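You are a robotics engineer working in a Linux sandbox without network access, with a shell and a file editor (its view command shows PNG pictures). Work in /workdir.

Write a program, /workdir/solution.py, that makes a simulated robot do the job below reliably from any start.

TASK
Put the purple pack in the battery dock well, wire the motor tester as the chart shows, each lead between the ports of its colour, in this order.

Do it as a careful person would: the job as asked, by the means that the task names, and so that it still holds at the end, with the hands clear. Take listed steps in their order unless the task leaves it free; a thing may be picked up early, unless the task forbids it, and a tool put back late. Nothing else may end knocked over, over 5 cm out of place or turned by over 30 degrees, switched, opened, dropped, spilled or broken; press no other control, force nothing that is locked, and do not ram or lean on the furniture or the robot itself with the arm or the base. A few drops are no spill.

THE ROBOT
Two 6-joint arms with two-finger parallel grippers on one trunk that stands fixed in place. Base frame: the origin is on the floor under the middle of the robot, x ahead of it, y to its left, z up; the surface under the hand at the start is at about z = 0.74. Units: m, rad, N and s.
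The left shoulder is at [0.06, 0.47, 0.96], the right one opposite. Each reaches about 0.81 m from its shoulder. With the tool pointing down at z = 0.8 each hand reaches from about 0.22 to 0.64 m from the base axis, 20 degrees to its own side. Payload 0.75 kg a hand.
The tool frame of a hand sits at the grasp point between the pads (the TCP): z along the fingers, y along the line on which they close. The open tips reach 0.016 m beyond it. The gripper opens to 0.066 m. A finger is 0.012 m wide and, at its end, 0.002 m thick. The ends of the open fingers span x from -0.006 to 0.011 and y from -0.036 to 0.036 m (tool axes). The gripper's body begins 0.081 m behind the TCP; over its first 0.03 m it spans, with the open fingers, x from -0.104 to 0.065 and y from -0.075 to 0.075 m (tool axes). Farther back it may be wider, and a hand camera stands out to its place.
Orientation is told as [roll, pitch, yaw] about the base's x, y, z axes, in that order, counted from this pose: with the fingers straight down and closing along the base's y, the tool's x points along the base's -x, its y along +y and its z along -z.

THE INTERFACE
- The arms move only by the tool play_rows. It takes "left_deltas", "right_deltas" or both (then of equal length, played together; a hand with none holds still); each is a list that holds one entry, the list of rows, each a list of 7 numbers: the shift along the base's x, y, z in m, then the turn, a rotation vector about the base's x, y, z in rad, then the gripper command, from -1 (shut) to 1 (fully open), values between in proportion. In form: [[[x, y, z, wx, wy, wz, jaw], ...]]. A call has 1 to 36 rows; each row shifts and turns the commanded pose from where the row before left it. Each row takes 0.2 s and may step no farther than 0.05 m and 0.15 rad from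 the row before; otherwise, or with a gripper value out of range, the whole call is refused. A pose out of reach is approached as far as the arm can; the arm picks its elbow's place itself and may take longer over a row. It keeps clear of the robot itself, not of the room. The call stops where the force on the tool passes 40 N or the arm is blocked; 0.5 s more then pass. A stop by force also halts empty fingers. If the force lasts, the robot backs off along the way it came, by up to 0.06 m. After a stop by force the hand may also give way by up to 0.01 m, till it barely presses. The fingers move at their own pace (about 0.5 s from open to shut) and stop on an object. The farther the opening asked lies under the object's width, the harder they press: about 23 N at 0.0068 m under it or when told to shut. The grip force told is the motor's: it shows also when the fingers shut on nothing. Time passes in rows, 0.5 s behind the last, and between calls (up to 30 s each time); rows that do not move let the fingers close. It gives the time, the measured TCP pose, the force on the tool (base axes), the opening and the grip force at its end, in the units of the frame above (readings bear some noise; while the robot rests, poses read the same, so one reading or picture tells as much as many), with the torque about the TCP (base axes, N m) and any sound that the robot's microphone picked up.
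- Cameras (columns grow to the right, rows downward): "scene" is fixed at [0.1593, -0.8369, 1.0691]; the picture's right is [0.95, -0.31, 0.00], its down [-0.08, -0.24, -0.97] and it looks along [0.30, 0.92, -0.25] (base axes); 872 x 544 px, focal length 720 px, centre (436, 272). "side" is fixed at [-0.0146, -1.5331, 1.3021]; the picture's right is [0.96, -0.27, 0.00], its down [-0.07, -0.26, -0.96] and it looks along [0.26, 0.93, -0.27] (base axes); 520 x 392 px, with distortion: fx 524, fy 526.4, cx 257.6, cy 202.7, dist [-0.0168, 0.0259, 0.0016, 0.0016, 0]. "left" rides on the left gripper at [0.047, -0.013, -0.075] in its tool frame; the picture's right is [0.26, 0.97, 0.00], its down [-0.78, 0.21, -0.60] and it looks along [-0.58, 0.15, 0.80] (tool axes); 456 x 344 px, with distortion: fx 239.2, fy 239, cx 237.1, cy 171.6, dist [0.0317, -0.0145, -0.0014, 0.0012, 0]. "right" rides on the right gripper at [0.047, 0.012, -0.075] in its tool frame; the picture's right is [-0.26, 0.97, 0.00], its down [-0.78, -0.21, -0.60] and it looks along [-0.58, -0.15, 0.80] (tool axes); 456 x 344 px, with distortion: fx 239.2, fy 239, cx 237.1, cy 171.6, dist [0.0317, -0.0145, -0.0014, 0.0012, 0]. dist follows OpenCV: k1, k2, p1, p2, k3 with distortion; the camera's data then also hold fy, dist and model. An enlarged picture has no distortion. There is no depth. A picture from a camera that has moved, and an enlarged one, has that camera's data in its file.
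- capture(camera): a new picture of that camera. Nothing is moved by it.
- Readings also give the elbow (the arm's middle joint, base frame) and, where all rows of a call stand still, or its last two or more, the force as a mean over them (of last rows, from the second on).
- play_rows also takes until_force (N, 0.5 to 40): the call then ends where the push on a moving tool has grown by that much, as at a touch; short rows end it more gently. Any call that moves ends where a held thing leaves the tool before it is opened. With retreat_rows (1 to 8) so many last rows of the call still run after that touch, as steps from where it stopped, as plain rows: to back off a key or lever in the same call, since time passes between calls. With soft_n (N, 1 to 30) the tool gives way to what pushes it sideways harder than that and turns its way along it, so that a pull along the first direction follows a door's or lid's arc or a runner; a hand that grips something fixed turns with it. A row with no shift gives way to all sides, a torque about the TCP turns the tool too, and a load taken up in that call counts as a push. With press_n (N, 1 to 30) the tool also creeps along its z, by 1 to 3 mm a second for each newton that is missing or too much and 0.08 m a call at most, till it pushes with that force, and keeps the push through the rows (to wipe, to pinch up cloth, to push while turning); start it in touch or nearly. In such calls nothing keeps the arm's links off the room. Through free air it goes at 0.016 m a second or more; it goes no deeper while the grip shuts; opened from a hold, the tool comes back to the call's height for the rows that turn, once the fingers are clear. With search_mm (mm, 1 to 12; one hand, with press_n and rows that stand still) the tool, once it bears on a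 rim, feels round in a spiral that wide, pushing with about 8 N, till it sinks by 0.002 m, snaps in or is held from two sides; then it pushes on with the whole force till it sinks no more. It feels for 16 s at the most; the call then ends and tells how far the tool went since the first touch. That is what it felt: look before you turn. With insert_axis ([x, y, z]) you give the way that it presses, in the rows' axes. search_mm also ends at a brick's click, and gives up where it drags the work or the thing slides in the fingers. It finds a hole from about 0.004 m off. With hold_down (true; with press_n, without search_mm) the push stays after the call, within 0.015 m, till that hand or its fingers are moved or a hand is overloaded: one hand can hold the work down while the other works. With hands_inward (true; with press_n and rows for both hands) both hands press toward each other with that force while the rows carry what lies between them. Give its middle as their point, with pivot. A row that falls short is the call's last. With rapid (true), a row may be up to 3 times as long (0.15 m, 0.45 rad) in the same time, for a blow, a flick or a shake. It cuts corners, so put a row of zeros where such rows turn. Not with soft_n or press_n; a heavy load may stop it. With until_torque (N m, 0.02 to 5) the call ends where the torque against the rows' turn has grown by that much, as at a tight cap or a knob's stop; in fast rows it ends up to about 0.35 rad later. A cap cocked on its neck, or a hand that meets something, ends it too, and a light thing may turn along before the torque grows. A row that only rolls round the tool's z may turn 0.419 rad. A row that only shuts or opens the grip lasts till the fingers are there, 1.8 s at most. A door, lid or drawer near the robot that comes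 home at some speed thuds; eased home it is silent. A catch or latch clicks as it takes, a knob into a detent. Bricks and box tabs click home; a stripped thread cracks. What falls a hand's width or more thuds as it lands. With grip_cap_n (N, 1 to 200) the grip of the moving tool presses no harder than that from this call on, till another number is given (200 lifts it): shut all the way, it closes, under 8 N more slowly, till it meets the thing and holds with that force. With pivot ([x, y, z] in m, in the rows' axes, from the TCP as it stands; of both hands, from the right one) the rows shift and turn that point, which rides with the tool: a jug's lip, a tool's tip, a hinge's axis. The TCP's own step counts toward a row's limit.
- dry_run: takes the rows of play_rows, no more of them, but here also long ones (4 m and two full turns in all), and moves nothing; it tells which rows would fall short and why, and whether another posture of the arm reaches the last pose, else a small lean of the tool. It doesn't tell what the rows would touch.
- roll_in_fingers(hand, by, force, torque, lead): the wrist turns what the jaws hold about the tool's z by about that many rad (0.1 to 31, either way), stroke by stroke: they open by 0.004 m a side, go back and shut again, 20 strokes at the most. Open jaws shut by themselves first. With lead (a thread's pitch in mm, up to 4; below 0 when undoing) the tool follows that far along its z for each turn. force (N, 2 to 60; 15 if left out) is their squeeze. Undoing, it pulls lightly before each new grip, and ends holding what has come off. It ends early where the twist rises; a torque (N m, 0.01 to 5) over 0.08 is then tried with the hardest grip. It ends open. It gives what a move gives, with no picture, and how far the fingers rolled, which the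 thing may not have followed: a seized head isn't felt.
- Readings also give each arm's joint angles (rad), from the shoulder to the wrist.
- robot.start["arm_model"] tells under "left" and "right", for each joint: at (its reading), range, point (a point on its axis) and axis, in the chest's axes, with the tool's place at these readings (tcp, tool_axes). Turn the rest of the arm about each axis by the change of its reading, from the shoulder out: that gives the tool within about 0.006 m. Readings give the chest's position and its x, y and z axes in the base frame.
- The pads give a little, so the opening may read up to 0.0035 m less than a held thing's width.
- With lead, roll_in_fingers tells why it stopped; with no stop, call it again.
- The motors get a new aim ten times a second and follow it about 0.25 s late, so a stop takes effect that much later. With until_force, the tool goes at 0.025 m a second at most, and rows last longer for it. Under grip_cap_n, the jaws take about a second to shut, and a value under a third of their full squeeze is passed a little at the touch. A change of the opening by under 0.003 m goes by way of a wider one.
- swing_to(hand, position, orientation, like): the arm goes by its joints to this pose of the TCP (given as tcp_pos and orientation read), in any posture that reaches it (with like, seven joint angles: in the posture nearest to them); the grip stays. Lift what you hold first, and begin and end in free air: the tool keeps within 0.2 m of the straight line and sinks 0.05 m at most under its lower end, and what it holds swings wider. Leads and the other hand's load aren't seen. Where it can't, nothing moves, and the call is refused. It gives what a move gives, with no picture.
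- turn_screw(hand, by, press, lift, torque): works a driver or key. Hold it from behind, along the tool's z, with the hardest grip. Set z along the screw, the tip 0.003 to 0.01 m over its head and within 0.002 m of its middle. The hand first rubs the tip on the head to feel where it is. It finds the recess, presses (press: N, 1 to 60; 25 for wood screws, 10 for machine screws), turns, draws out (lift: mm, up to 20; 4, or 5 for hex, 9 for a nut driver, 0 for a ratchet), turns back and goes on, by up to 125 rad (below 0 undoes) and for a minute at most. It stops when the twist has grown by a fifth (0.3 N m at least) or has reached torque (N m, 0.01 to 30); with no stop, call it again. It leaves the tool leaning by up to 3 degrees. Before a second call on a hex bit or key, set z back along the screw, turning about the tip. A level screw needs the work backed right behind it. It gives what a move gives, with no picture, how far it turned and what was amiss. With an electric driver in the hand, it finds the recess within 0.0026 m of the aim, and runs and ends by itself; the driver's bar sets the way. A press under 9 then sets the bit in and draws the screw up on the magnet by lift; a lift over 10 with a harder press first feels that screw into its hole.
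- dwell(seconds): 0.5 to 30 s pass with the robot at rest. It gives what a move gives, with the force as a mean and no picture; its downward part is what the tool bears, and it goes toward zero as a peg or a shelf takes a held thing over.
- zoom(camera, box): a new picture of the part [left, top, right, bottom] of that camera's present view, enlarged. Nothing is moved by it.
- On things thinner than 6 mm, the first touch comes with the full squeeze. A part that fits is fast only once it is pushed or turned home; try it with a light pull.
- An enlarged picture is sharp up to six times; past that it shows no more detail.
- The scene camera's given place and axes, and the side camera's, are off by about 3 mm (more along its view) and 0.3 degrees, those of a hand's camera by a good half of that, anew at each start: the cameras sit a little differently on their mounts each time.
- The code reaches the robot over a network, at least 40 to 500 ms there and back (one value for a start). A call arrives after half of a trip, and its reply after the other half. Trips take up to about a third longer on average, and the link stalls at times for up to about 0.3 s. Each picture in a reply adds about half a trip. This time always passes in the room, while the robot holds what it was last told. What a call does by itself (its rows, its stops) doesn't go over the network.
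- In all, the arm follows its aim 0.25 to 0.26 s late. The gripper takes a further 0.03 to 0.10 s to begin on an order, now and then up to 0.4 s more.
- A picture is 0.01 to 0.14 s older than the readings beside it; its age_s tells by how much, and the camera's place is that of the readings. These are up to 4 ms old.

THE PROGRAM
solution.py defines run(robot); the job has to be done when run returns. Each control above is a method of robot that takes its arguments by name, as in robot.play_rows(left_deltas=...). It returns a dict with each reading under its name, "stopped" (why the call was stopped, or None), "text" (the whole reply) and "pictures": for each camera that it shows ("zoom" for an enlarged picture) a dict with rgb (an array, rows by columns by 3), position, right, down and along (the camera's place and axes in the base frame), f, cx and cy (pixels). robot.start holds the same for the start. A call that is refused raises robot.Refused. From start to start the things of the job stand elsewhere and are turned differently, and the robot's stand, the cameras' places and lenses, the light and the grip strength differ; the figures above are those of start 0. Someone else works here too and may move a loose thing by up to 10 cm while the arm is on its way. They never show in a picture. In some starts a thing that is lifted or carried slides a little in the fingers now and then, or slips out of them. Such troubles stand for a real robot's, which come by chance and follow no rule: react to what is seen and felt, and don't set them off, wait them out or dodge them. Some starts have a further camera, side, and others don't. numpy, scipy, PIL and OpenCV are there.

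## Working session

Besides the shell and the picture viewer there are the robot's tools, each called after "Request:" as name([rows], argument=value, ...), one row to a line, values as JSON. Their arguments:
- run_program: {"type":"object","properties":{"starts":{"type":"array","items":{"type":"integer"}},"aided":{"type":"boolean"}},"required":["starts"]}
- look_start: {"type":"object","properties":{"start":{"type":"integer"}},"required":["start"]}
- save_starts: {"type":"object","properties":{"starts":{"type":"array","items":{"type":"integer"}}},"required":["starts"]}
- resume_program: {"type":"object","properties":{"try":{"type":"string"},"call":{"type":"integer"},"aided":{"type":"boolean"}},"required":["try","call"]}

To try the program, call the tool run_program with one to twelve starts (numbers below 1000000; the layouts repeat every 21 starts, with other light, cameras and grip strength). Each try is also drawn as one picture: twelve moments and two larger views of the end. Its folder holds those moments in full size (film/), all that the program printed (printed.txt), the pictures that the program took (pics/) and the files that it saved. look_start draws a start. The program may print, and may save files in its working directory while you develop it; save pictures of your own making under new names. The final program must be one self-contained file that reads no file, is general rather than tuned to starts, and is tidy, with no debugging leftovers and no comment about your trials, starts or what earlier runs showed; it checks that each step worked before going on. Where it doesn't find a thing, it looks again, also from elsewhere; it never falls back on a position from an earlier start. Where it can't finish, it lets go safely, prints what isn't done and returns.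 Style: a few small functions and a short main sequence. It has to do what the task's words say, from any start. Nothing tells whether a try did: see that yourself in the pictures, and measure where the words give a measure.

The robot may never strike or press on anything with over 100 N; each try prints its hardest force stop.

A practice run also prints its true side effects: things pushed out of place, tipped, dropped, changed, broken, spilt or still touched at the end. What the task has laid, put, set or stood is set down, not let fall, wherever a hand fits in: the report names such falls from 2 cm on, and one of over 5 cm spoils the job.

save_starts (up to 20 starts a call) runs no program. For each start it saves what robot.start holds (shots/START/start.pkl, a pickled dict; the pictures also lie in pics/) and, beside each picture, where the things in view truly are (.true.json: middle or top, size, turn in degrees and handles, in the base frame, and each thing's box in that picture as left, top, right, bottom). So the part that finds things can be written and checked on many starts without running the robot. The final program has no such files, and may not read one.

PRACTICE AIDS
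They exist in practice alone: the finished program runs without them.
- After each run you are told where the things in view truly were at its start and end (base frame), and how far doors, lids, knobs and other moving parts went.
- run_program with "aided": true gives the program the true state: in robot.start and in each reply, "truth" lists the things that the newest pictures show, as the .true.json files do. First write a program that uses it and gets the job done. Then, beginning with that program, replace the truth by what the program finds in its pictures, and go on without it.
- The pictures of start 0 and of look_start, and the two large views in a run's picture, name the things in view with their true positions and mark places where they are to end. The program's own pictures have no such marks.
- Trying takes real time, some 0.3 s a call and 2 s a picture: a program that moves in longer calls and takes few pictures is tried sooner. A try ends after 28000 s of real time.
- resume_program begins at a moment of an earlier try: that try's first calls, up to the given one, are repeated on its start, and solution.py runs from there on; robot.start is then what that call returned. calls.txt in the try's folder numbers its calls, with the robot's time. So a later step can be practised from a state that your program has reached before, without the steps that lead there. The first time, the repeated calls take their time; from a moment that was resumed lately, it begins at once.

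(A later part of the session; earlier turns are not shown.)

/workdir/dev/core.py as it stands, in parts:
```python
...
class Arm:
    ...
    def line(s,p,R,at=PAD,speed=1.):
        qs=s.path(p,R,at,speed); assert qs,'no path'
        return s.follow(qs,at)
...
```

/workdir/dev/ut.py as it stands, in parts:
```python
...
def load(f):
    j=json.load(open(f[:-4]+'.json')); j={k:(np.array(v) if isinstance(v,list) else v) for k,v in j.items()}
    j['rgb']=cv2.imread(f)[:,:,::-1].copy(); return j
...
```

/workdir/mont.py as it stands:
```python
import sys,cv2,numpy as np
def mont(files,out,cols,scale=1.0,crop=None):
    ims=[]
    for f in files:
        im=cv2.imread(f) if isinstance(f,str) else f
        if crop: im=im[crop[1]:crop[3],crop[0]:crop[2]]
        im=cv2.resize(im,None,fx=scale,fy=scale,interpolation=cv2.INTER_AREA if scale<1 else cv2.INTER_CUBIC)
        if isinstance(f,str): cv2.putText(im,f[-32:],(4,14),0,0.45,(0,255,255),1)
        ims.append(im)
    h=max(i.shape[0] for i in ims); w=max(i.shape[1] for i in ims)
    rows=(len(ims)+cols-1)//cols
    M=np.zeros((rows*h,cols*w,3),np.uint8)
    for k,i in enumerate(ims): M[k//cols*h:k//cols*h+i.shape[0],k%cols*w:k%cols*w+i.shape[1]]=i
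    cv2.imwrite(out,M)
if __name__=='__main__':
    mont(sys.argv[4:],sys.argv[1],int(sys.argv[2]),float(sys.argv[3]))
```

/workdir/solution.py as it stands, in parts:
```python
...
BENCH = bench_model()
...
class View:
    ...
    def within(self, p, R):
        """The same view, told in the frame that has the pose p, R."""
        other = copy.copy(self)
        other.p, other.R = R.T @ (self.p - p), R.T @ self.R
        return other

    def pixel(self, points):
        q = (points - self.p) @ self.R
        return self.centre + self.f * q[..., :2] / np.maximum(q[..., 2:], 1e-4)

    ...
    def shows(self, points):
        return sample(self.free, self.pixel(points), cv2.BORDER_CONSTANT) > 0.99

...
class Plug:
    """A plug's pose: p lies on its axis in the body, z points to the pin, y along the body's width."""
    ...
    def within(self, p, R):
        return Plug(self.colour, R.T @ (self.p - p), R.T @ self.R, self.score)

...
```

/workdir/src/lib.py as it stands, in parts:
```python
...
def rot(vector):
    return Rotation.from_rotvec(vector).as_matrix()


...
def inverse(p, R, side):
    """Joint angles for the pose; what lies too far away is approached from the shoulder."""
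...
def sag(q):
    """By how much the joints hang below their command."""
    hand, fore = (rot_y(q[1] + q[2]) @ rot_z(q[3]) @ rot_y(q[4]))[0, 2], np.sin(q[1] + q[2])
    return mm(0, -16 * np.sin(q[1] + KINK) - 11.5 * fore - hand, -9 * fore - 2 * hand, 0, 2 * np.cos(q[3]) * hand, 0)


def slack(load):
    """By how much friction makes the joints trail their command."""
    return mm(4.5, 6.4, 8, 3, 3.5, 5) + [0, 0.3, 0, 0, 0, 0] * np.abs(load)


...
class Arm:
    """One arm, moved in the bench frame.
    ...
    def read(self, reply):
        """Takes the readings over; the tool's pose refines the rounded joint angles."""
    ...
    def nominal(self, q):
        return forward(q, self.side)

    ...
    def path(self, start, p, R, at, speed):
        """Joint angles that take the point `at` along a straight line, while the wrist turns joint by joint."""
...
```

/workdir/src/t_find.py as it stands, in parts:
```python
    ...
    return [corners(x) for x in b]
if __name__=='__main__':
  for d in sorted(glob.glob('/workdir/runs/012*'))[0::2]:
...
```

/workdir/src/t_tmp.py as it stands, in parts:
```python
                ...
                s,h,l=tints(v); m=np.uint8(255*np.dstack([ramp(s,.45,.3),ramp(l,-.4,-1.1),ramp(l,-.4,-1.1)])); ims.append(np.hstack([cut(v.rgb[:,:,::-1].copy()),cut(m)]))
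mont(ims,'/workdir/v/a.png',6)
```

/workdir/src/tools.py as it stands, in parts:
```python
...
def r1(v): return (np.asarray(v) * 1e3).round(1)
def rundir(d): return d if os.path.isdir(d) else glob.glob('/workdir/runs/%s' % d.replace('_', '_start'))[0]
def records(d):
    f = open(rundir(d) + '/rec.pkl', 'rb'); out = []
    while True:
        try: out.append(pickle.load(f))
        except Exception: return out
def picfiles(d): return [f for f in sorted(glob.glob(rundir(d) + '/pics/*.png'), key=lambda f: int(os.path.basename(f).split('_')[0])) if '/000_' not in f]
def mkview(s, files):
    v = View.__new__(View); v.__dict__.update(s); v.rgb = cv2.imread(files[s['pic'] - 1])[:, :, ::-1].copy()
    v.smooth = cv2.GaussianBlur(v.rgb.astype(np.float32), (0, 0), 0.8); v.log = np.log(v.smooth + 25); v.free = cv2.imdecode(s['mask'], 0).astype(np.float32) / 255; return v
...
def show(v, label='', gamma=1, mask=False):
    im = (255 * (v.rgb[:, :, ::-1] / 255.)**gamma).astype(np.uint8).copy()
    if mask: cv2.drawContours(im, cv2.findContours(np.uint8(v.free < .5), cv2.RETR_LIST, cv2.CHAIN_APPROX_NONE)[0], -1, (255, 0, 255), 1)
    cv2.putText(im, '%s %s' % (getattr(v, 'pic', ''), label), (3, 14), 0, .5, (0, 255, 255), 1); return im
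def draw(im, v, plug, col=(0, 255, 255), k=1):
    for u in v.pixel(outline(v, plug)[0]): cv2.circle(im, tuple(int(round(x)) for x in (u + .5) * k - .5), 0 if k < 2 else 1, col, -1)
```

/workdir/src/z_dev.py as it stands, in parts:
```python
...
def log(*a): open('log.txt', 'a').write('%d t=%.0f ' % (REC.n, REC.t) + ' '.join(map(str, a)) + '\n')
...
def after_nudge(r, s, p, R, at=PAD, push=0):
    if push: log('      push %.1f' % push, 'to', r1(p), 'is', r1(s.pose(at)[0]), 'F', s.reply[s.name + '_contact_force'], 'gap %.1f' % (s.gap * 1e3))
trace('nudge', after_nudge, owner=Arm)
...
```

```bash
cd /workdir; grep -v "^[0-9]* t=[0-9]*       push" runs/013_start1/log.txt | cut -c1-200 | sed -n 1,125p
```

```text
3 t=4     look right pic 1 209 corr [-0.5 1.4 2.0] at [-72.4 -19.1 212.5] 10/-1/13 gap 66.1
5 t=8     look right pic 2 107 corr [-0.1 0.9 -0.6] at [-119.9 51.0 78.5] 0/41/0 gap 66.1
7 t=12     look right pic 3 360 corr [-0.3 0.9 0.2] at [-219.5 72.3 193.5] 80/-10/-15 gap 66.1
9 t=15     look right pic 4 389 corr [0.0 0.3 -0.3] at [-170.5 -114.4 209.3] 90/-10/0 gap 66.1
11 t=18     look right pic 5 62 corr [0.2 -0.0 -0.2] at [2.2 -128.6 200.2] 20/0/0 gap 66.1
11 t=18   pack 67 [-20.2 -134.0 -0.5] [ 0.1 -0.2 18.1] err [0.7 0.0 -0.0] yaw 18.0 tilt 0
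11 t=18   pack 7 [-19.9 -119.2 0.2] [  4.    2.  -19.6] err [1.4 13.9 0.6] yaw 18.0 tilt 0
11 t=18   pack 59 [-21.5 -134.0 0.5] [-0.1  0.6 18.1] err [-0.4 0.0 1.0] yaw 18.0 tilt 0
11 t=18   pack 63 [-20.9 -133.6 -0.3] [ 1.1  0.3 17.9] err [0.2 0.2 0.2] yaw 18.0 tilt 0
13 t=21     look right pic 6 80 corr [-0.3 -0.4 -0.4] at [-41.7 -141.8 151.6] 20/5/-1 gap 66.1
13 t=21   pack 81 [-20.7 -133.7 -0.5] [ 0.3  0.9 18.1] err [0.5 0.3 -0.0] yaw 18.0 tilt 0
13 t=21 == PACK
13 t=21  plan_pack 0.4 0/8/0 [0.0 0.0 4.0]
15 t=24     look right pic 7 53 corr [-0.2 0.4 0.2] at [-19.6 -133.2 87.0] 18/7/0 gap 66.1
15 t=24   pack 87 [-20.3 -134.0 -0.9] [ 0.4  0.4 18.1] err [0.8 -0.1 -0.4] yaw 18.0 tilt 0
17 t=25     look right pic 8 43 corr [-0.1 0.1 0.1] at [-21.2 -135.8 44.6] 18/7/1 gap 66.1
17 t=25   pack 83 [-20.0 -133.8 -1.0] [ 0.2 -0.1 18.1] err [1.0 0.1 -0.5] yaw 18.0 tilt 0
23 t=33     look right pic 9 40 corr [0.7 -0.4 -0.5] at [-1.1 -3.1 42.6] 0/8/-1 gap 46.4
23 t=33   pack 65 [-0.8 -3.9 22.4] [-0.4  0.1 -0.2] err [0.3 0.2 -1.1] yaw 0.0 tilt 1
34 t=42     look right pic 10 86 corr [-0.1 0.1 -0.2] at [-2.0 1.1 72.5] 0/7/0 gap 65.5
34 t=42   pack 69 [0.0 0.6 2.6] [ 0.1 -0.5 -0.1] err [0.9 -0.4 -0.9] yaw 0.0 tilt 0
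36 t=44     look right pic 11 132 corr [0.3 -0.1 -0.4] at [-24.0 -8.6 157.3] 20/5/0 gap 65.5
36 t=44   pack 58 [0.1 1.0 2.0] [-0.  -0.6 -0.5] err [1.0 0.0 -1.5] yaw 0.0 tilt 0
36 t=44 == PLUG white motor left cpu 5
39 t=51     look left pic 12 231 corr [-0.3 1.4 2.2] at [-83.8 254.9 221.6] -13/2/1 gap 66.2
41 t=54     look left pic 13 113 corr [-2.2 0.1 -0.9] at [-121.8 242.4 77.9] 5/41/0 gap 66.2
43 t=58     look left pic 14 286 corr [-0.2 0.7 -0.5] at [-184.5 124.2 187.7] -40/0/0 gap 66.2
45 t=61     look left pic 15 353 corr [0.2 -1.3 1.0] at [-168.5 243.9 200.6] -90/-10/0 gap 66.2
47 t=64     look left pic 16 372 corr [0.2 0.1 0.5] at [-168.7 424.0 212.5] -90/-10/1 gap 66.2
49 t=71     look left pic 17 159 corr [1.0 -0.6 -0.7] at [-133.8 420.7 182.4] 60/-20/0 gap 66.2
52 t=77     look right pic 18 234 corr [-0.1 -0.1 0.5] at [-71.4 -22.2 212.7] 10/0/15 gap 65.5
54 t=81     look right pic 19 133 corr [0.3 0.4 0.3] at [-120.0 50.3 80.4] 0/42/0 gap 65.5
56 t=85     look right pic 20 350 corr [0.0 0.0 -0.2] at [-218.5 72.8 191.8] 80/-10/-15 gap 65.5
58 t=88     look right pic 21 414 corr [-0.2 -0.3 -0.0] at [-169.2 -115.0 210.4] 90/-10/-1 gap 65.5
60 t=91     look right pic 22 85 corr [-0.4 -0.2 -0.2] at [1.2 -128.5 200.9] 20/0/0 gap 65.5
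60 t=91   found [-159.7 -55.8 6.4] az-65 dip-2 s0.46 roll-0 err [0.1 -0.6 2.4] 3d | [-249.3 151.7 6.9] az116 dip-2 s0.46 roll-0 err [-1.1 1.5 2.9] 3d | [115.9 435.1 10.8] az86 dip1 s0.21 roll0
60 t=91  chosen left [-249.3 151.7 6.9]
63 t=102     look left pic 23 221 corr [0.3 1.7 -0.8] at [-259.9 153.5 106.2] 1/0/0 gap 66.2
63 t=102   found [-252.7 148.7 16.4] az116 dip-4 s0.56 roll-0 err [-4.5 -1.5 12.4] 5d | [-261.0 150.3 43.7] az113 dip0 s0.52 roll0 | [-236.3 110.4 20.4] az-28 dip69 s0.15 roll0
63 t=102   grasp plan 1.2 [-252.7 148.7 16.4] -64/-24/0 [-252.7 148.7 16.4] az116 dip-4 s0.56 roll-0 err [-4.5 -1.5 12.4] 5d
65 t=105     look left pic 24 94 corr [0.1 -0.0 -0.1] at [-241.7 127.9 68.0] -64/-24/0 gap 25.9
65 t=105   found [-248.6 149.5 7.4] az117 dip-18 s0.59 roll0 err [-0.4 -0.7 3.4] 18d
65 t=105   grasp plan 2.0 [-248.1 150.2 8.0] -64/-19/1 [-248.1 150.2 6.3] az116 dip-19 s0.36 roll-12 err [0.1 0.0 2.3] 19d
67 t=108     look left pic 25 False corr [0.0 0.0 0.0] at [-244.4 144.1 25.9] -64/-19/1 gap 25.9
67 t=108   found [-247.3 150.2 4.3] az111 dip0 s0.61 roll-0 err [0.9 0.0 0.3] 2d
67 t=108   grasp plan 2.1 [-248.5 150.5 8.4] -66/-20/2 [-248.5 150.5 4.3] az113 dip-0 s0.51 roll-2 err [-0.3 0.4 0.3] 0d
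71 t=113   gripped [2.7 0.0 14.4] slant 70 gap 15.1 [-249.2 149.6 8.2]
73 t=114     look left pic 26 False corr [0.0 0.0 0.0] at [-248.5 149.7 41.0] -66/-20/2 gap 15.1
73 t=114   held [2.9 0.6 14.2] slant 69 yaw -0.2 s0.39 tip err [0.3 0.6 -1.2] true slant 70
73 t=114   plan_pivot 0.0 [-75.4 160.0 29.0] 0/5/0
75 t=118     look left pic 27 70 corr [-0.1 0.0 0.2] at [-79.0 161.1 53.6] 0/5/0 gap 15.0
88 t=131     look left pic 28 37 corr [0.2 -0.4 0.2] at [-98.5 161.7 61.1] 0/5/0 gap 15.2
88 t=131   held [3.4 0.9 11.1] slant 47 yaw -0.1 s0.44 tip err [0.5 0.8 -0.3] true slant 48
91 t=138     look left pic 29 26 corr [-0.1 1.0 -0.9] at [46.6 283.0 77.3] 2/47/0 gap 15.2
92 t=138     look left pic 30 False corr [0.0 0.0 0.0] at [46.6 283.0 77.3] 2/47/0 gap 15.2
92 t=138   held [3.2 0.2 11.2] slant 48 yaw 0.2 s0.44 tip err [-0.3 1.3 -0.1] true slant 49
94 t=140     look left pic 31 False corr [0.0 0.0 0.0] at [46.5 280.8 64.0] 1/47/-1 gap 15.2
94 t=140   held [3.2 0.6 11.0] slant 48 yaw -0.0 s0.45 tip err [0.3 1.2 -0.2] true slant 48
101 t=145     look left pic 32 False corr [0.0 0.0 0.0] at [48.5 279.6 56.5] 1/48/-1 gap 15.2
101 t=145   held [3.5 0.6 10.9] slant 46 yaw 0.3 s0.47 tip err [0.9 1.0 -0.8] true slant 49
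108 t=150     look left pic 33 False corr [0.0 0.0 0.0] at [48.8 282.2 54.3] 2/46/-2 gap 15.2
108 t=150   held [4.2 0.6 10.4] slant 43 yaw 0.8 s0.41 tip err [1.7 0.8 -1.2] true slant 49
117 t=157     look left pic 34 False corr [0.0 0.0 0.0] at [51.0 282.0 54.1] 1/43/-1 gap 15.2
117 t=157   held [4.5 0.6 9.7] slant 42 yaw 1.1 s0.37 tip err [2.1 0.7 -0.3] true slant 51
125 t=163     look left pic 35 False corr [0.0 0.0 0.0] at [51.3 282.4 54.1] 2/41/-2 gap 15.2
125 t=163   held [4.3 0.4 9.6] slant 42 yaw 1.1 s0.36 tip err [2.2 0.8 -0.1] true slant 50
133 t=169     look left pic 36 False corr [0.0 0.0 0.0] at [51.7 282.6 53.8] 2/42/-2 gap 15.2
133 t=169   held [3.8 -0.3 7.6] slant 44 yaw 1.0 s0.32 tip err [0.2 0.2 1.4] true slant 52
142 t=176     look left pic 37 False corr [0.0 0.0 0.0] at [52.1 281.3 55.2] 1/43/-2 gap 15.2
142 t=176   held [4.4 0.3 9.7] slant 46 yaw 1.2 s0.41 tip err [1.6 0.6 -1.2] true slant 53
151 t=183     look left pic 38 False corr [0.0 0.0 0.0] at [55.8 281.1 56.2] 2/45/-2 gap 15.2
151 t=183   held [4.4 0.3 9.6] slant 48 yaw 1.0 s0.44 tip err [0.4 0.2 -1.1] true slant 53
160 t=190     look left pic 39 False corr [0.0 0.0 0.0] at [49.9 282.3 54.3] 2/46/-2 gap 15.2
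160 t=190   held [4.0 0.7 10.5] slant 45 yaw 1.0 s0.42 tip err [1.8 0.8 -1.2] true slant 51
161 t=192 ** SETBACK the pin does not find the port
162 t=193   plan_release 0.5 [-160.7 366.4 10.7] -64/-28/1
167 t=203 == PLUG white motor left cpu 24
169 t=206     look left pic 40 250 corr [0.2 -0.2 0.1] at [-101.8 287.2 220.8] -24/-1/0 gap 66.0
171 t=210     look left pic 41 119 corr [0.1 0.5 -0.1] at [-141.9 291.7 84.1] -8/41/-1 gap 66.0
173 t=215     look left pic 42 287 corr [-0.1 -0.3 -0.2] at [-204.9 151.9 191.9] -54/-1/0 gap 66.0
175 t=218     look left pic 43 293 corr [-0.1 -0.1 0.3] at [-199.4 267.9 202.6] -104/-11/1 gap 66.0
177 t=220     look left pic 44 304 corr [0.0 -0.2 0.0] at [-199.8 448.7 211.5] -104/-11/1 gap 66.0
179 t=228     look left pic 45 154 corr [0.1 -0.4 0.3] at [-148.2 446.6 184.8] 46/-21/0 gap 66.0
182 t=234     look right pic 46 214 corr [-0.2 0.2 0.5] at [-125.2 -2.3 226.8] 20/2/0 gap 65.5
184 t=237     look right pic 47 133 corr [0.4 0.7 0.4] at [-164.1 0.9 82.0] 10/43/0 gap 65.5
186 t=243     look right pic 48 346 corr [0.2 -0.2 0.0] at [-207.7 28.6 207.9] 90/-8/0 gap 65.5
188 t=245     look right pic 49 311 corr [-0.2 0.1 -0.1] at [-210.9 -152.1 217.4] 100/-8/0 gap 65.5
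190 t=249     look right pic 50 125 corr [-0.2 -0.4 -0.3] at [-41.3 -167.0 205.0] 30/2/0 gap 65.5
190 t=249   found [-164.0 364.9 15.9] az87 dip3 s0.45 roll0 err [-2.0 -0.0 5.7] 91d | [-36.7 403.6 12.4] az74 dip2 s0.22 roll0 err [-0.1 -3.4 4.4] 176d | [124.9 341.0 7.6] az75 dip13 s0.18 roll0
190 t=249  chosen left [-164.0 364.9 15.9]
193 t=258     look left pic 51 182 corr [0.1 0.8 -0.0] at [-172.4 368.6 114.6] -28/0/0 gap 66.0
193 t=258   found [-161.0 364.0 4.5] az89 dip-0 s0.51 roll0 err [1.0 -0.9 -5.8] 89d | [-78.1 271.8 18.3] az-47 dip35 s0.26 roll0 | [-82.5 249.9 21.7] az-56 dip45 s0.22 roll0
193 t=258   grasp plan 0.8 [-161.0 364.0 8.3] -91/-38/0 [-161.0 364.0 4.5] az89 dip-0 s0.51 roll0 err [1.0 -0.9 -5.8] 89d
195 t=262     look left pic 52 74 corr [-0.4 0.2 -0.0] at [-161.4 329.3 50.3] -90/-38/0 gap 25.5
195 t=262   found [-163.5 364.5 13.3] az87 dip10 s0.54 roll-0 err [-1.4 -0.5 3.0] 90d
195 t=262   grasp plan 1.3 [-163.6 364.0 13.3] -76/-31/26 [-163.6 364.0 12.5] az86 dip9 s0.22 roll-34 err [-1.6 -1.0 2.2] 91d
197 t=265     look left pic 53 False corr [0.0 0.0 0.0] at [-168.2 350.5 26.8] -76/-31/26 gap 25.5
197 t=265   found [-163.2 365.7 10.8] az87 dip11 s0.50 roll0 err [-1.2 0.8 0.5] 90d
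197 t=265   grasp plan 1.8 [-163.3 363.5 12.6] -79/-28/21 [-163.3 363.5 8.5] az86 dip14 s0.25 roll-30 err [-1.3 -1.4 -1.7] 90d
201 t=270   gripped [1.9 -0.0 13.7] slant 46 gap 7.8 [-162.5 363.0 11.9]
202 t=272 ** SETBACK the plug is not squarely between the fingers
203 t=273   plan_release 0.5 [-159.9 366.8 13.7] -64/-29/0
208 t=280 == PLUG white motor left cpu 36
210 t=284     look left pic 54 228 corr [-0.0 -0.6 0.0] at [-104.1 288.6 237.8] 3/3/0 gap 65.9
212 t=287     look left pic 55 114 corr [-0.1 0.5 -0.4] at [-140.4 254.9 87.5] 19/44/0 gap 65.9
214 t=291     look left pic 56 283 corr [0.1 -0.0 0.2] at [-207.9 164.9 208.2] -27/3/0 gap 65.9
216 t=294     look left pic 57 334 corr [0.1 -0.3 0.4] at [-176.6 292.8 220.3] -77/-7/0 gap 65.9
218 t=297     look left pic 58 334 corr [-0.1 -0.1 0.0] at [-175.1 472.6 230.7] -77/-7/1 gap 65.9
220 t=302     look left pic 59 97 corr [0.4 -0.4 0.4] at [-153.9 461.9 203.4] 73/-17/0 gap 65.9
223 t=308     look right pic 60 217 corr [0.3 -0.4 0.2] at [-41.5 -29.2 197.6] 25/0/15 gap 65.5
225 t=312     look right pic 61 115 corr [-0.4 0.5 -0.5] at [-90.7 20.8 68.5] 15/42/0 gap 65.5
227 t=317     look right pic 62 337 corr [0.1 -0.3 0.2] at [-155.5 53.7 187.4] 95/-9/0 gap 65.5
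229 t=320     look right pic 63 367 corr [-0.1 0.4 -0.1] at [-158.3 -125.6 196.3] 105/-9/0 gap 65.5
231 t=324     look right pic 64 83 corr [0.3 -1.1 -0.5] at [19.3 -142.7 184.3] 36/0/0 gap 65.5
231 t=324   found [-158.0 364.4 14.6] az98 dip-0 s0.36 roll0 err [-2.0 -1.9 5.4] 91d | [-32.9 416.8 10.5] az85 dip6 s0.33 roll0 err [1.0 -1.2 1.5] 173d | [-69.8 275.2 7.2] az-89 dip-1 s0.20 roll-0
231 t=324  chosen left [-158.0 364.4 14.6]
234 t=335     look left pic 65 151 corr [-0.3 0.9 -0.2] at [-166.3 367.1 113.0] -16/0/0 gap 65.9
234 t=335   found [-155.9 363.2 9.8] az-74 dip17 s0.45 roll-0 err [0.2 -3.1 0.6] 95d | [-44.2 412.4 23.6] az52 dip25 s0.32 roll0 err [-10.3 -5.6 14.6] 137d | [-78.3 414.5 16.9] az34 dip51 s0.15 roll0
234 t=335   grasp plan 0.1 [-155.9 363.2 9.8] 106/-27/0 [-155.9 363.2 9.8] az-74 dip17 s0.45 roll-0 err [0.2 -3.1 0.6] 95d
236 t=340     look left pic 66 87 corr [0.4 -0.2 0.1] at [-159.2 389.0 58.1] 105/-27/-1 gap 25.7
236 t=340   found [-157.8 364.7 15.3] az100 dip-10 s0.54 roll0 err [-1.8 -1.6 6.1] 90d
236 t=340   grasp plan 5.7 [-157.4 364.0 15.3] -84/-22/-20 [-157.4 364.0 15.3] az99 dip-13 s0.28 roll41 err [-1.4 -2.3 6.2] 91d
238 t=349     look left pic 67 False corr [0.0 0.0 0.0] at [-148.5 356.5 33.5] -84/-22/-19 gap 25.7
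238 t=349   found [-157.6 363.6 14.2] az99 dip-4 s0.56 roll-0 err [-1.5 -2.7 5.0] 90d
238 t=349   grasp plan 7.5 [-156.1 363.3 15.6] -78/-16/41 [-156.1 363.3 13.4] az96 dip-8 s0.30 roll-62 err [-0.1 -3.1 4.2] 94d
```

View /workdir/runs/013_start1/film.png

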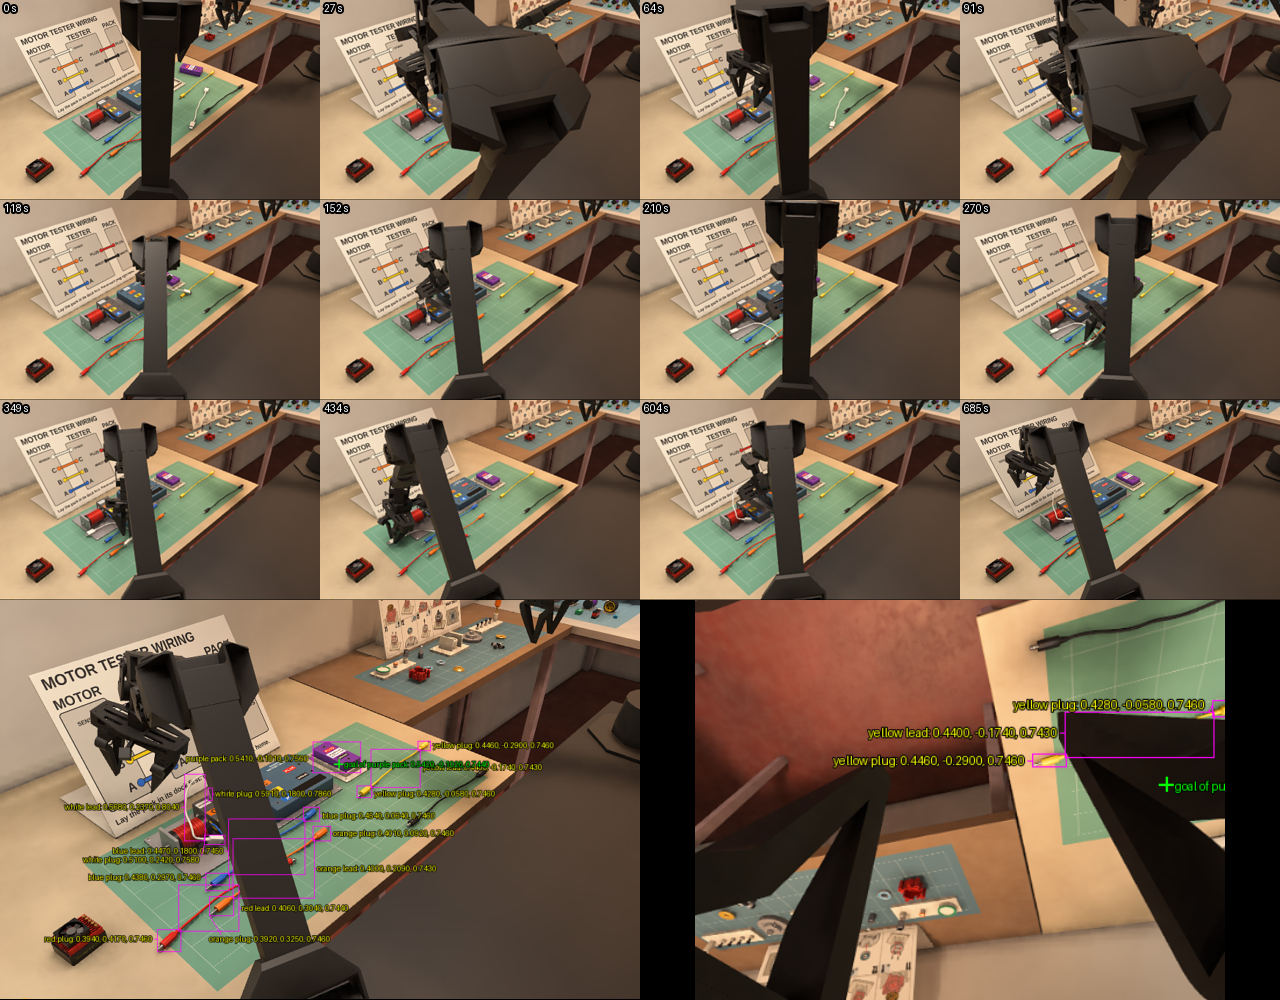

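```bash
cd /workdir/src; ls -l --time-style=full-iso ../runs/013_start1/{solution.py,snap_13.pkl,snap_36.pkl,snap_167.pkl,log.txt,film.png} ../solution.py | cut -c30-; grep "==" ../runs/013_start1/log.txt; sed -n '/^9[4-9] /p;/^1[0-2][0-9] /p' ../runs/013_start1/log.txt | grep push | cut -c1-150
cat > see.py <<'E'
"""see.py run pics [cols] [scale]: pictures with the last fit (yellow), finds (magenta) and bench model (cyan)"""
from tools import *
d=sys.argv[1]; pics=[]
for t in sys.argv[2].split(','):
    a=t.split('-'); pics+=range(int(a[0]),int(a[-1])+1)
cols=int(sys.argv[3]) if len(sys.argv)>3 else 4; k=float(sys.argv[4]) if len(sys.argv)>4 else 1
R=records(d); files=picfiles(d); V={r['pic']:r['view'] for r in R if r['kind']=='view'}; ims=[]
for n in pics:
    if n not in V:
        im=cv2.imread(files[n-1]); im=cv2.resize(im,(int(456*k),int(456*k*im.shape[0]/im.shape[1]))); cv2.putText(im,str(n),(3,14),0,.5,(0,255,255),1); ims.append(im); continue
    v=mkview(V[n],files); im=cv2.resize(show(v,gamma=.85),None,fx=k,fy=k,interpolation=cv2.INTER_CUBIC if k>1 else cv2.INTER_AREA)
    m=BENCH[(BENCH[:,2]>.03)]; m=m[v.shows(m[:,:3])]
    for u in v.pixel(m[:,:3]): cv2.circle(im,tuple(int(round(x)) for x in (u+.5)*k-.5),0,(255,255,0),-1)
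    for r in R:
        if r['kind']=='found' and r['pics'][-1]==n or r['kind']=='found' and len(r['pics'])==2 and n in r['pics']:
            for p in r['plugs'][:1]: draw(im,v,Plug(*p),(255,0,255),k)
        if r['kind']=='fit' and r['pics'][-1]==n: draw(im,v.within(*v.tool) if r['local'] else v,Plug(*r['plug']),k=k)
    ims.append(im)
mont(ims,'/workdir/v/a.png',cols)
E
python3 see.py 013_1 28-35 4
```

```text
580 1970-01-01 00:00:00.000000000 +0000 ../runs/013_start1/film.png
229 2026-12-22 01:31:47.617657160 +0000 ../runs/013_start1/log.txt
635 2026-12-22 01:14:58.724439918 +0000 ../runs/013_start1/snap_13.pkl
835 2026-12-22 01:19:31.208449309 +0000 ../runs/013_start1/snap_167.pkl
455 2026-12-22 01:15:24.712006510 +0000 ../runs/013_start1/snap_36.pkl
281 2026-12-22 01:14:32.755305180 +0000 ../runs/013_start1/solution.py
281 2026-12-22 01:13:36.878696360 +0000 ../solution.py
13 t=21 == PACK
36 t=44 == PLUG white motor left cpu 5
167 t=203 == PLUG white motor left cpu 24
208 t=280 == PLUG white motor left cpu 36
249 t=370 == PLUG white motor left cpu 50
382 t=527 == PLUG white motor left cpu 71
478 t=642 == PLUG white tester left cpu 86
484 t=654 == PLUG white tester left cpu 88
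488 t=662 == PLUG white tester left cpu 90
494 t=675 == PLUG white tester left cpu 92
99 t=145       push 1.0 to [48.0 282.0 31.0] is [47.7 280.5 33.5] F [-5.7, 2.7, 4.7] gap 15.2
100 t=145       push 2.0 to [48.0 282.0 29.0] is [49.1 279.9 33.3] F [-5.3, 2.4, 8.6] gap 15.2
106 t=150       push 1.0 to [48.0 282.0 31.0] is [47.7 282.3 32.2] F [-7.6, 3.9, 4.5] gap 15.2
107 t=150       push 2.0 to [48.0 282.0 29.0] is [47.6 282.3 31.8] F [-6.6, 3.4, 6.4] gap 15.2
115 t=156       push 1.0 to [49.2 282.0 31.0] is [47.7 282.3 32.8] F [-7.2, 3.7, 4.6] gap 15.2
116 t=157       push 2.0 to [49.2 282.0 29.0] is [47.8 282.1 32.4] F [-8.5, 4.8, 8.5] gap 15.2
123 t=163       push 1.0 to [46.8 282.0 31.0] is [47.5 281.9 34.4] F [-3.1, 3.7, 5.2] gap 15.2
124 t=163       push 2.0 to [46.8 282.0 29.0] is [47.3 282.6 32.8] F [-4.4, 4.3, 5.1] gap 15.2
```

View /workdir/v/a.png

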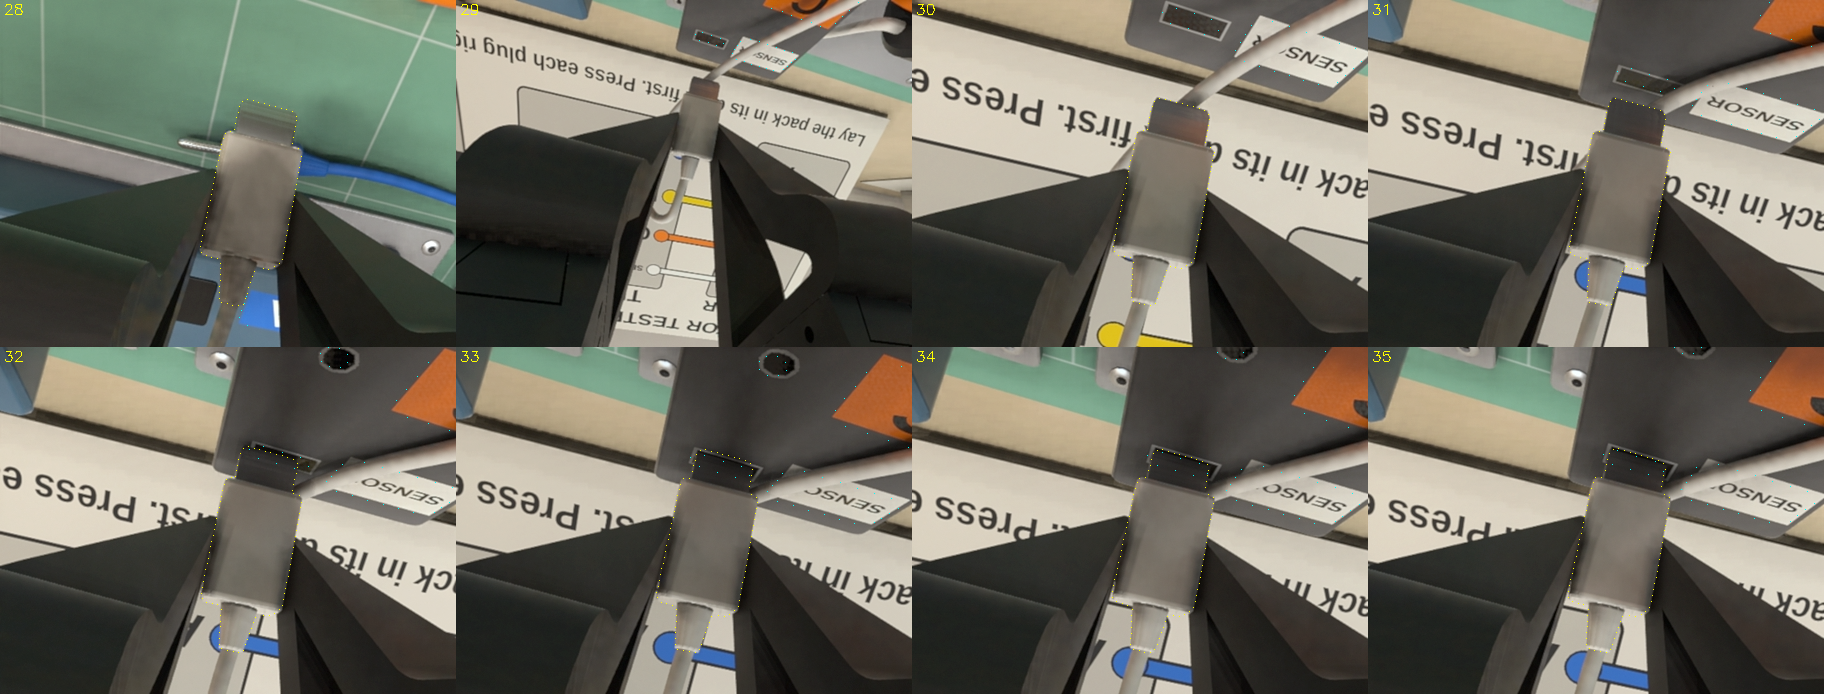

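```bash
cd /workdir/src; cat > t_tmp.py <<'E'
from tools import *
R=[r for r in records('013_1') if r['kind']=='call']
last=None
for r in R[92:126]:
    if r['name']!='play_rows': continue
    x=r['r']; rows=np.array(r['kw']['left_deltas'][0]); p=np.array(x['left_tcp_pos']); q=np.delete(x['left_joint angles'],2)
    if last is not None: print(r['n'],'cmd',r1(rows[:,:3].sum(0)),'moved',r1(p-last[0]),'dq',r1(q-last[1]).astype(int),'at',r1(p-r['origin']))
    last=p,q
E
python3 t_tmp.py; grep -A8 "^41[0-9] .*held\|^4[2-9][0-9] " ../runs/013_start1/log.txt | grep -v "push" | cut -c1-190 | sed -n '18,60p'; python3 - <<'E'
from tools import *
fs=sorted(glob.glob('/workdir/runs/013_start1/film/*')); print([os.path.basename(f) for f in fs])
E
```

```text
95 cmd [ 0.3  1.  -3.5] moved [ 0.2  0.7 -3.8] dq [ -4   5   3 -21  -9   5] at [ 47.3 291.1  70.1]
96 cmd [ 4.5 -2.8  4.5] moved [ 0.2  0.4 -2. ] dq [-1  4  0  5 -7 -7] at [ 47.5 291.5  68.1]
97 cmd [ 0.4 -5.7 15.2] moved [1.7 0.4 2.1] dq [  0   0  -3 -14   5  18] at [ 49.2 291.9  70.2]
98 cmd [-4.2  1.7 -5.1] moved [-1.1 -0.8 -0.6] dq [  1   0   2   9   4 -11] at [ 48.1 291.1  69.6]
99 cmd [  2.3   3.1 -16.2] moved [ 0.  -1.3 -2.8] dq [  2   7  -2 -12  -7  21] at [ 48.1 289.8  66.8]
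100 cmd [-0.6  0.8 -4.8] moved [ 1.3 -0.5 -0.2] dq [-2  3 -5 -7 -2 11] at [ 49.4 289.3  66.6]
102 cmd [ 6.4 -4.  26. ] moved [ 0.9 -0.7  0.1] dq [-1  0 -2  5 -3 -7] at [ 50.3 288.6  66.7]
103 cmd [-4.7  6.1 -2.4] moved [-1.   2.7  3.2] dq [ -2 -10   3  23   7 -23] at [ 49.3 291.3  69.9]
104 cmd [  1.2  -1.  -11. ] moved [-0.1  0.6 -1. ] dq [ -4   0   0  13  -7 -12] at [ 49.2 291.9  68.9]
105 cmd [ 0.3 -0.5 -0.7] moved [ 0.2 -0.1  0. ] dq [0 0 0 0 0 0] at [ 49.4 291.8  68.9]
106 cmd [-0.3 -0.1 -7. ] moved [ 0.2 -0.1 -4.3] dq [ 0 10 -7 13  1 -9] at [ 49.6 291.7  64.6]
107 cmd [-0.9  0.  -3.9] moved [ 0.   0.1 -0.3] dq [  0   2  -6  22   4 -11] at [ 49.6 291.8  64.3]
109 cmd [ 6.8  0.2 26.7] moved [0.  0.2 0.5] dq [ 0  0 -2  9  3 -7] at [ 49.6 292.   64.8]
110 cmd [ 1.4 -0.9  2.6] moved [ 2.  -0.9  4. ] dq [-10  -9  -7  52 -19 -69] at [ 51.6 291.1  68.8]
111 cmd [ -2.6   2.8 -17.2] moved [2.5 2.5 1.6] dq [ -9  -3  -7  32  -3 -35] at [ 54.1 293.6  70.4]
112 cmd [-3.5 -6.2 -2.2] moved [-0.5 -1.3 -2.4] dq [  0   5  -9  31   1 -33] at [ 53.6 292.3  68. ]
113 cmd [-1.1  0.8 -0.2] moved [-2.1  0.3 -1.3] dq [  2   2   0  25   6 -23] at [ 51.5 292.6  66.7]
114 cmd [ 0.4 -0.8  0.4] moved [ 0.5 -1.2  1.5] dq [  2   0 -10  26  10 -33] at [ 52.  291.4  68.2]
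115 cmd [ 1.2  3.8 -8.2] moved [-0.5 -0.1 -4. ] dq [ -4   7  -6  24  -5 -19] at [ 51.5 291.3  64.2]
116 cmd [-0.2  0.9 -3.5] moved [ 0.2 -0.1 -0.5] dq [ 0  0  0  4  0 -2] at [ 51.7 291.2  63.7]
118 cmd [ 5.  -0.8 26.4] moved [0.  0.2 0.3] dq [ 0  1 -3  5  5 -4] at [ 51.7 291.4  64. ]
119 cmd [-5.3  2.4 -3.3] moved [-0.4  1.8  4.4] dq [ -3 -12   0  35   7 -31] at [ 51.3 293.2  68.4]
120 cmd [ -1.8  -5.7 -11.6] moved [-0.9 -0.8 -0.5] dq [ 0  0  0 12 -2 -9] at [ 50.4 292.4  67.9]
121 cmd [ 0.3 -1.  -0.8] moved [ 0.4 -1.2 -0.1] dq [  0   2  -5  12   0 -24] at [ 50.8 291.2  67.8]
122 cmd [ 0.6 -0.4 -0.1] moved [ 0.8 -0.4 -0.3] dq [ 0  3 -6  4  2 -4] at [ 51.6 290.8  67.5]
123 cmd [-2.1  0.3 -8.2] moved [ 0.3  0.  -2.2] dq [  0   6  -1 -11  -3  23] at [ 51.9 290.8  65.3]
124 cmd [-0.6  0.2 -3.3] moved [-0.1  0.6 -1.7] dq [  0   3  -2   9   3 -14] at [ 51.8 291.4  63.6]
126 cmd [ 8.7  4.3 25.9] moved [0.  1.  1.4] dq [ 0 -2 -4  7  9 -9] at [ 51.8 292.4  65. ]
478 t=642   seated True [-0.0 0.3 0.4] [48.0 282.3 48.4] az87 dip90 s0.36 roll0 err [-1.1 0.3 0.4] 4d
478 t=642 == PLUG white tester left cpu 86
480 t=648     look left pic 119 283 corr [-0.1 0.1 -0.0] at [-92.3 356.6 168.5] -91/0/0 gap 65.9
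482 t=652     look left pic 120 179 corr [-0.2 -0.3 -0.3] at [-107.5 345.2 165.2] -21/0/0 gap 65.9
482 t=652   found [-42.4 344.1 38.8] az-71 dip77 s0.31 roll0 err [-11.3 1.7 19.9] 78d | [-69.9 274.6 8.3] az-90 dip2 s0.29 roll0 | [112.0 386.0 17.0] az89 dip2 s0.26 roll0
482 t=652  chosen left [-42.4 344.1 38.8]
484 t=654     look left pic 121 143 corr [0.1 -0.1 -0.1] at [-52.3 343.2 137.2] 6/0/0 gap 65.9
484 t=654   found [-69.2 283.9 10.0] az-88 dip4 s0.22 roll-0 | [-70.4 313.9 12.3] az92 dip16 s0.18 roll-0 | [51.8 361.3 28.0] az-19 dip47 s0.17 roll0
484 t=654 ** SETBACK the plug is not where it was
484 t=654 == PLUG white tester left cpu 88
486 t=658     look left pic 122 245 corr [0.0 0.1 0.1] at [-94.3 354.8 169.9] -72/0/0 gap 65.9
488 t=662     look left pic 123 171 corr [-0.4 0.0 -0.1] at [-107.6 338.8 169.6] -3/0/0 gap 65.9
488 t=662   found [-71.4 275.2 13.7] az-82 dip25 s0.29 roll0 | [112.4 441.5 14.3] az55 dip21 s0.28 roll0 | [92.0 272.8 14.7] az-31 dip13 s0.23 roll0
488 t=662 ** SETBACK no plug within reach
488 t=662 == PLUG white tester left cpu 90
490 t=665     look left pic 124 225 corr [0.7 -0.1 0.2] at [-99.5 352.0 170.2] -52/0/0 gap 65.9
492 t=669     look left pic 125 193 corr [-0.1 -0.1 -0.2] at [-104.2 333.6 169.4] 18/0/0 gap 65.9
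492 t=669   found [113.8 433.7 13.5] az78 dip-2 s0.28 roll-0 | [-72.4 274.1 17.4] az-77 dip33 s0.26 roll0 | [-72.8 235.1 19.7] az55 dip60 s0.24 roll0
492 t=669  chosen left [51.9 416.1 12.1]
494 t=675     look left pic 126 219 corr [-0.2 -0.1 0.4] at [56.2 424.8 113.4] -113/0/1 gap 65.9
494 t=675   found [125.1 368.4 7.3] az-69 dip-3 s0.12 roll-0
494 t=675 ** SETBACK the plug is not where it was
494 t=675 == PLUG white tester left cpu 92
496 t=678     look left pic 127 266 corr [0.0 0.1 -0.0] at [-88.5 354.5 168.9] -86/0/1 gap 65.9
498 t=681     look left pic 128 180 corr [-0.1 -0.0 -0.2] at [-105.7 342.0 169.1] -16/0/0 gap 65.9
498 t=681   found [-70.2 279.5 9.0] az-90 dip1 s0.32 roll0 | [-41.1 341.9 32.9] az-64 dip77 s0.28 roll-0 err [-10.0 -0.6 14.0] 78d | [97.8 412.0 28.1] az47 dip33 s0.25 roll0
498 t=681  chosen left [97.8 412.0 28.1]
500 t=685     look left pic 129 False corr [0.0 0.0 0.0] at [71.4 411.9 125.1] -67/0/16 gap 65.9
500 t=685   found [110.1 445.0 33.1] az39 dip48 s0.24 roll0 | [60.0 415.3 8.4] az-15 dip1 s0.12 roll0
500 t=685 ** SETBACK the plug is not where it was
['00_0s.png', '01_27s.png', '02_64s.png', '03_91s.png', '04_118s.png', '05_152s.png', '06_210s.png', '07_270s.png', '08_349s.png', '09_434s.png', '10_604s.png', '11_685s.png']
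```

```bash
cd /workdir/src; cat > t_fric.py <<'E'
from tools import *
import matplotlib; matplotlib.use('Agg'); import matplotlib.pyplot as plt
def replay(d,hand):
    snap=pickle.load(open(sorted(glob.glob(rundir(d)+'/snap_*.pkl'),key=lambda f:int(f.split('_')[-1][:-4]))[0],'rb')); n0=min(int(f.split('_')[-1][:-4]) for f in glob.glob(rundir(d)+'/snap_*.pkl'))
    a=Arm.__new__(Arm); a.__dict__.update([s for s in snap['arms'] if s['name']==hand][0]); p,R=a.nominal(a.command); out=[]
    for r in records(d):
        if r['kind']!='call' or r['name']!='play_rows' or r['n']<=n0: continue
        rows=r['kw'].get(hand+'_deltas'); cmds=[inverse(p,R,a.side)]
        for w in rows[0] if rows else []: p=p+w[:3]; R=rot(w[3:6])@R; cmds.append(inverse(p,R,a.side))
        q0=a.q; a.read(r['r'])
        if rows: out.append(dict(n=r['n'],q0=q0,q=a.q,cmd=cmds[-1],cmds=np.array(cmds),rows=len(rows[0]),t=r['r']['t'],F=r['r'][hand+'_contact_force']))
    return out
if __name__=='__main__':
    d=sys.argv[1]; o=replay(d,sys.argv[2]); pushes={int(l.split()[0]) for l in open(rundir(d)+'/log.txt') if ' push ' in l and ' push 0.0' not in l}
    o=[x for x in o if x['n'] not in pushes]
    fig,ax=plt.subplots(2,3,figsize=(16,8))
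    for j in range(6):
        dq=np.array([x['q'][j]-x['q0'][j] for x in o])*1e3; lag=np.array([(x['cmd']-x['q']-sag(x['q']))[j] for x in o])*1e3
        A=ax.flat[j]; A.scatter(np.arcsinh(dq),lag,c=[x['n'] for x in o],s=9); A.grid(); A.set_title('joint %d slack %.1f'%(j+1,slack(sag(o[90]['q']))[j]*1e3)); A.set_ylim(-25,25)
    plt.tight_layout(); plt.savefig('/workdir/v/a.png',dpi=80)
E
python3 t_fric.py 013_1 left
```

```text
Traceback (most recent call last):
  File "/workdir/src/t_fric.py", line 2, in <module>
    import matplotlib; matplotlib.use('Agg'); import matplotlib.pyplot as plt
    ^^^^^^^^^^^^^^^^^
ModuleNotFoundError: No module named 'matplotlib'
```

View /workdir/v/a.png

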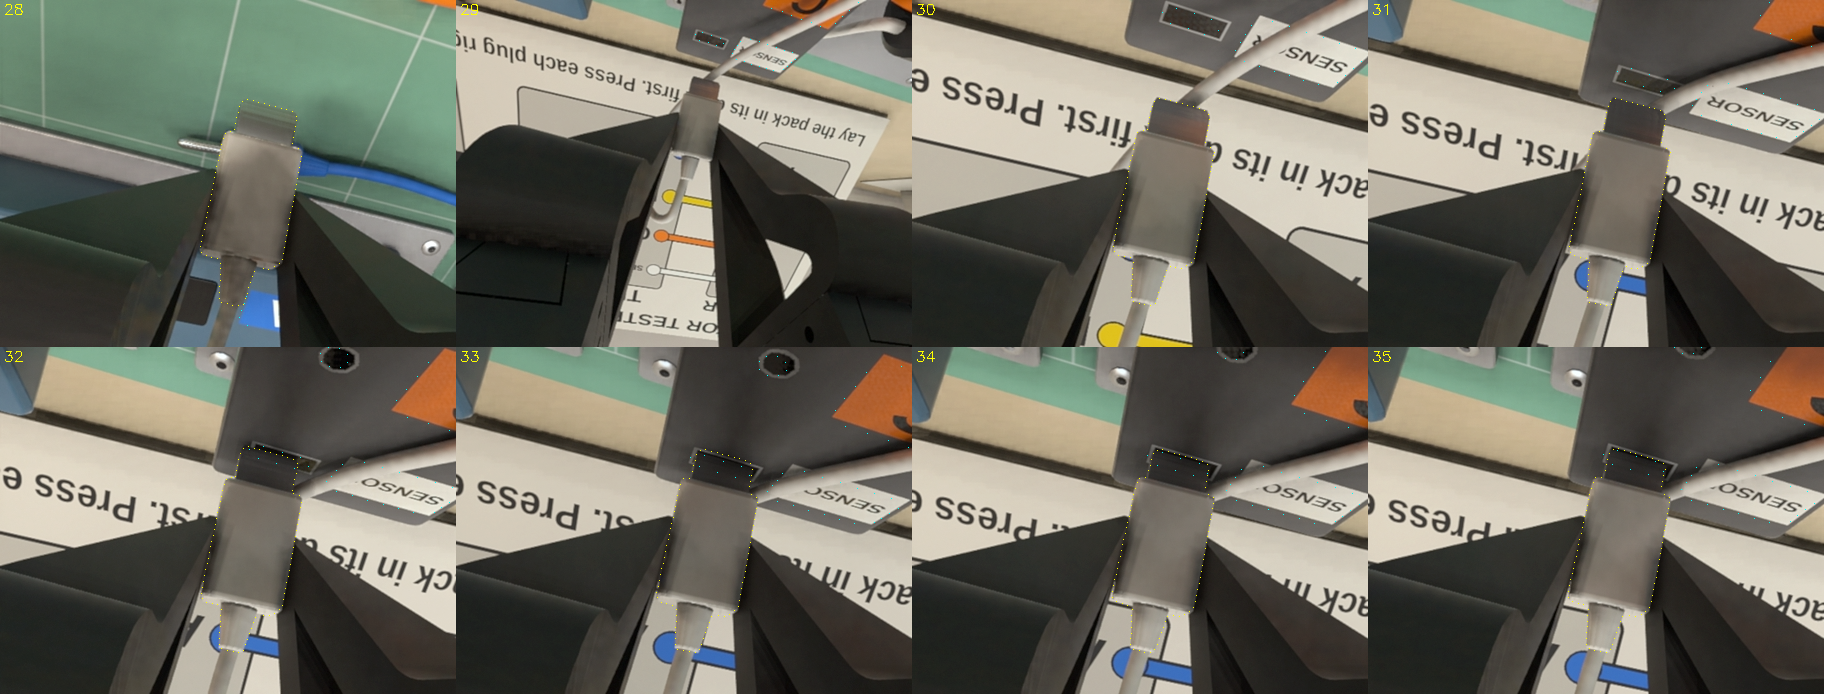

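```bash
cd /workdir/src; python3 - <<'E'
s=open('t_fric.py').read().replace("import matplotlib; matplotlib.use('Agg'); import matplotlib.pyplot as plt\n","")
s=s[:s.index("    fig,ax")]+'''    ims=[]
    for j in range(6):
        im=np.full((320,400,3),255,np.uint8)
        for y in range(-20,21,5): cv2.line(im,(0,160-y*7),(400,160-y*7),(200,200,200) if y else (0,0,0)); cv2.putText(im,str(y),(0,158-y*7),0,.35,(0,0,0))
        for x in (-100,-10,-1,0,1,10,100): u=int(200+np.arcsinh(x)*26); cv2.line(im,(u,0),(u,320),(200,200,200)); cv2.putText(im,str(x),(u,315),0,.35,(0,0,0))
        for x in o:
            dq=(x['q'][j]-x['q0'][j])*1e3; lag=(x['cmd']-x['q']-sag(x['q']))[j]*1e3; way=np.sign(x['cmds'][-1][j]-x['cmds'][-2][j])
            cv2.circle(im,(int(200+np.arcsinh(dq)*26),int(160-lag*7)),2,((0,0,255) if way>0 else (255,0,0)) if x['rows']==1 else (0,170,0),-1)
        cv2.putText(im,'joint %d slack %.1f'%(j+1,slack(sag(o[40]['q']))[j]*1e3),(30,12),0,.45,(0,0,0)); ims.append(im)
    mont(ims,'/workdir/v/a.png',3)
'''
open('t_fric.py','w').write(s)
E
python3 t_fric.py 013_1 left
```

```text
(no output)
```

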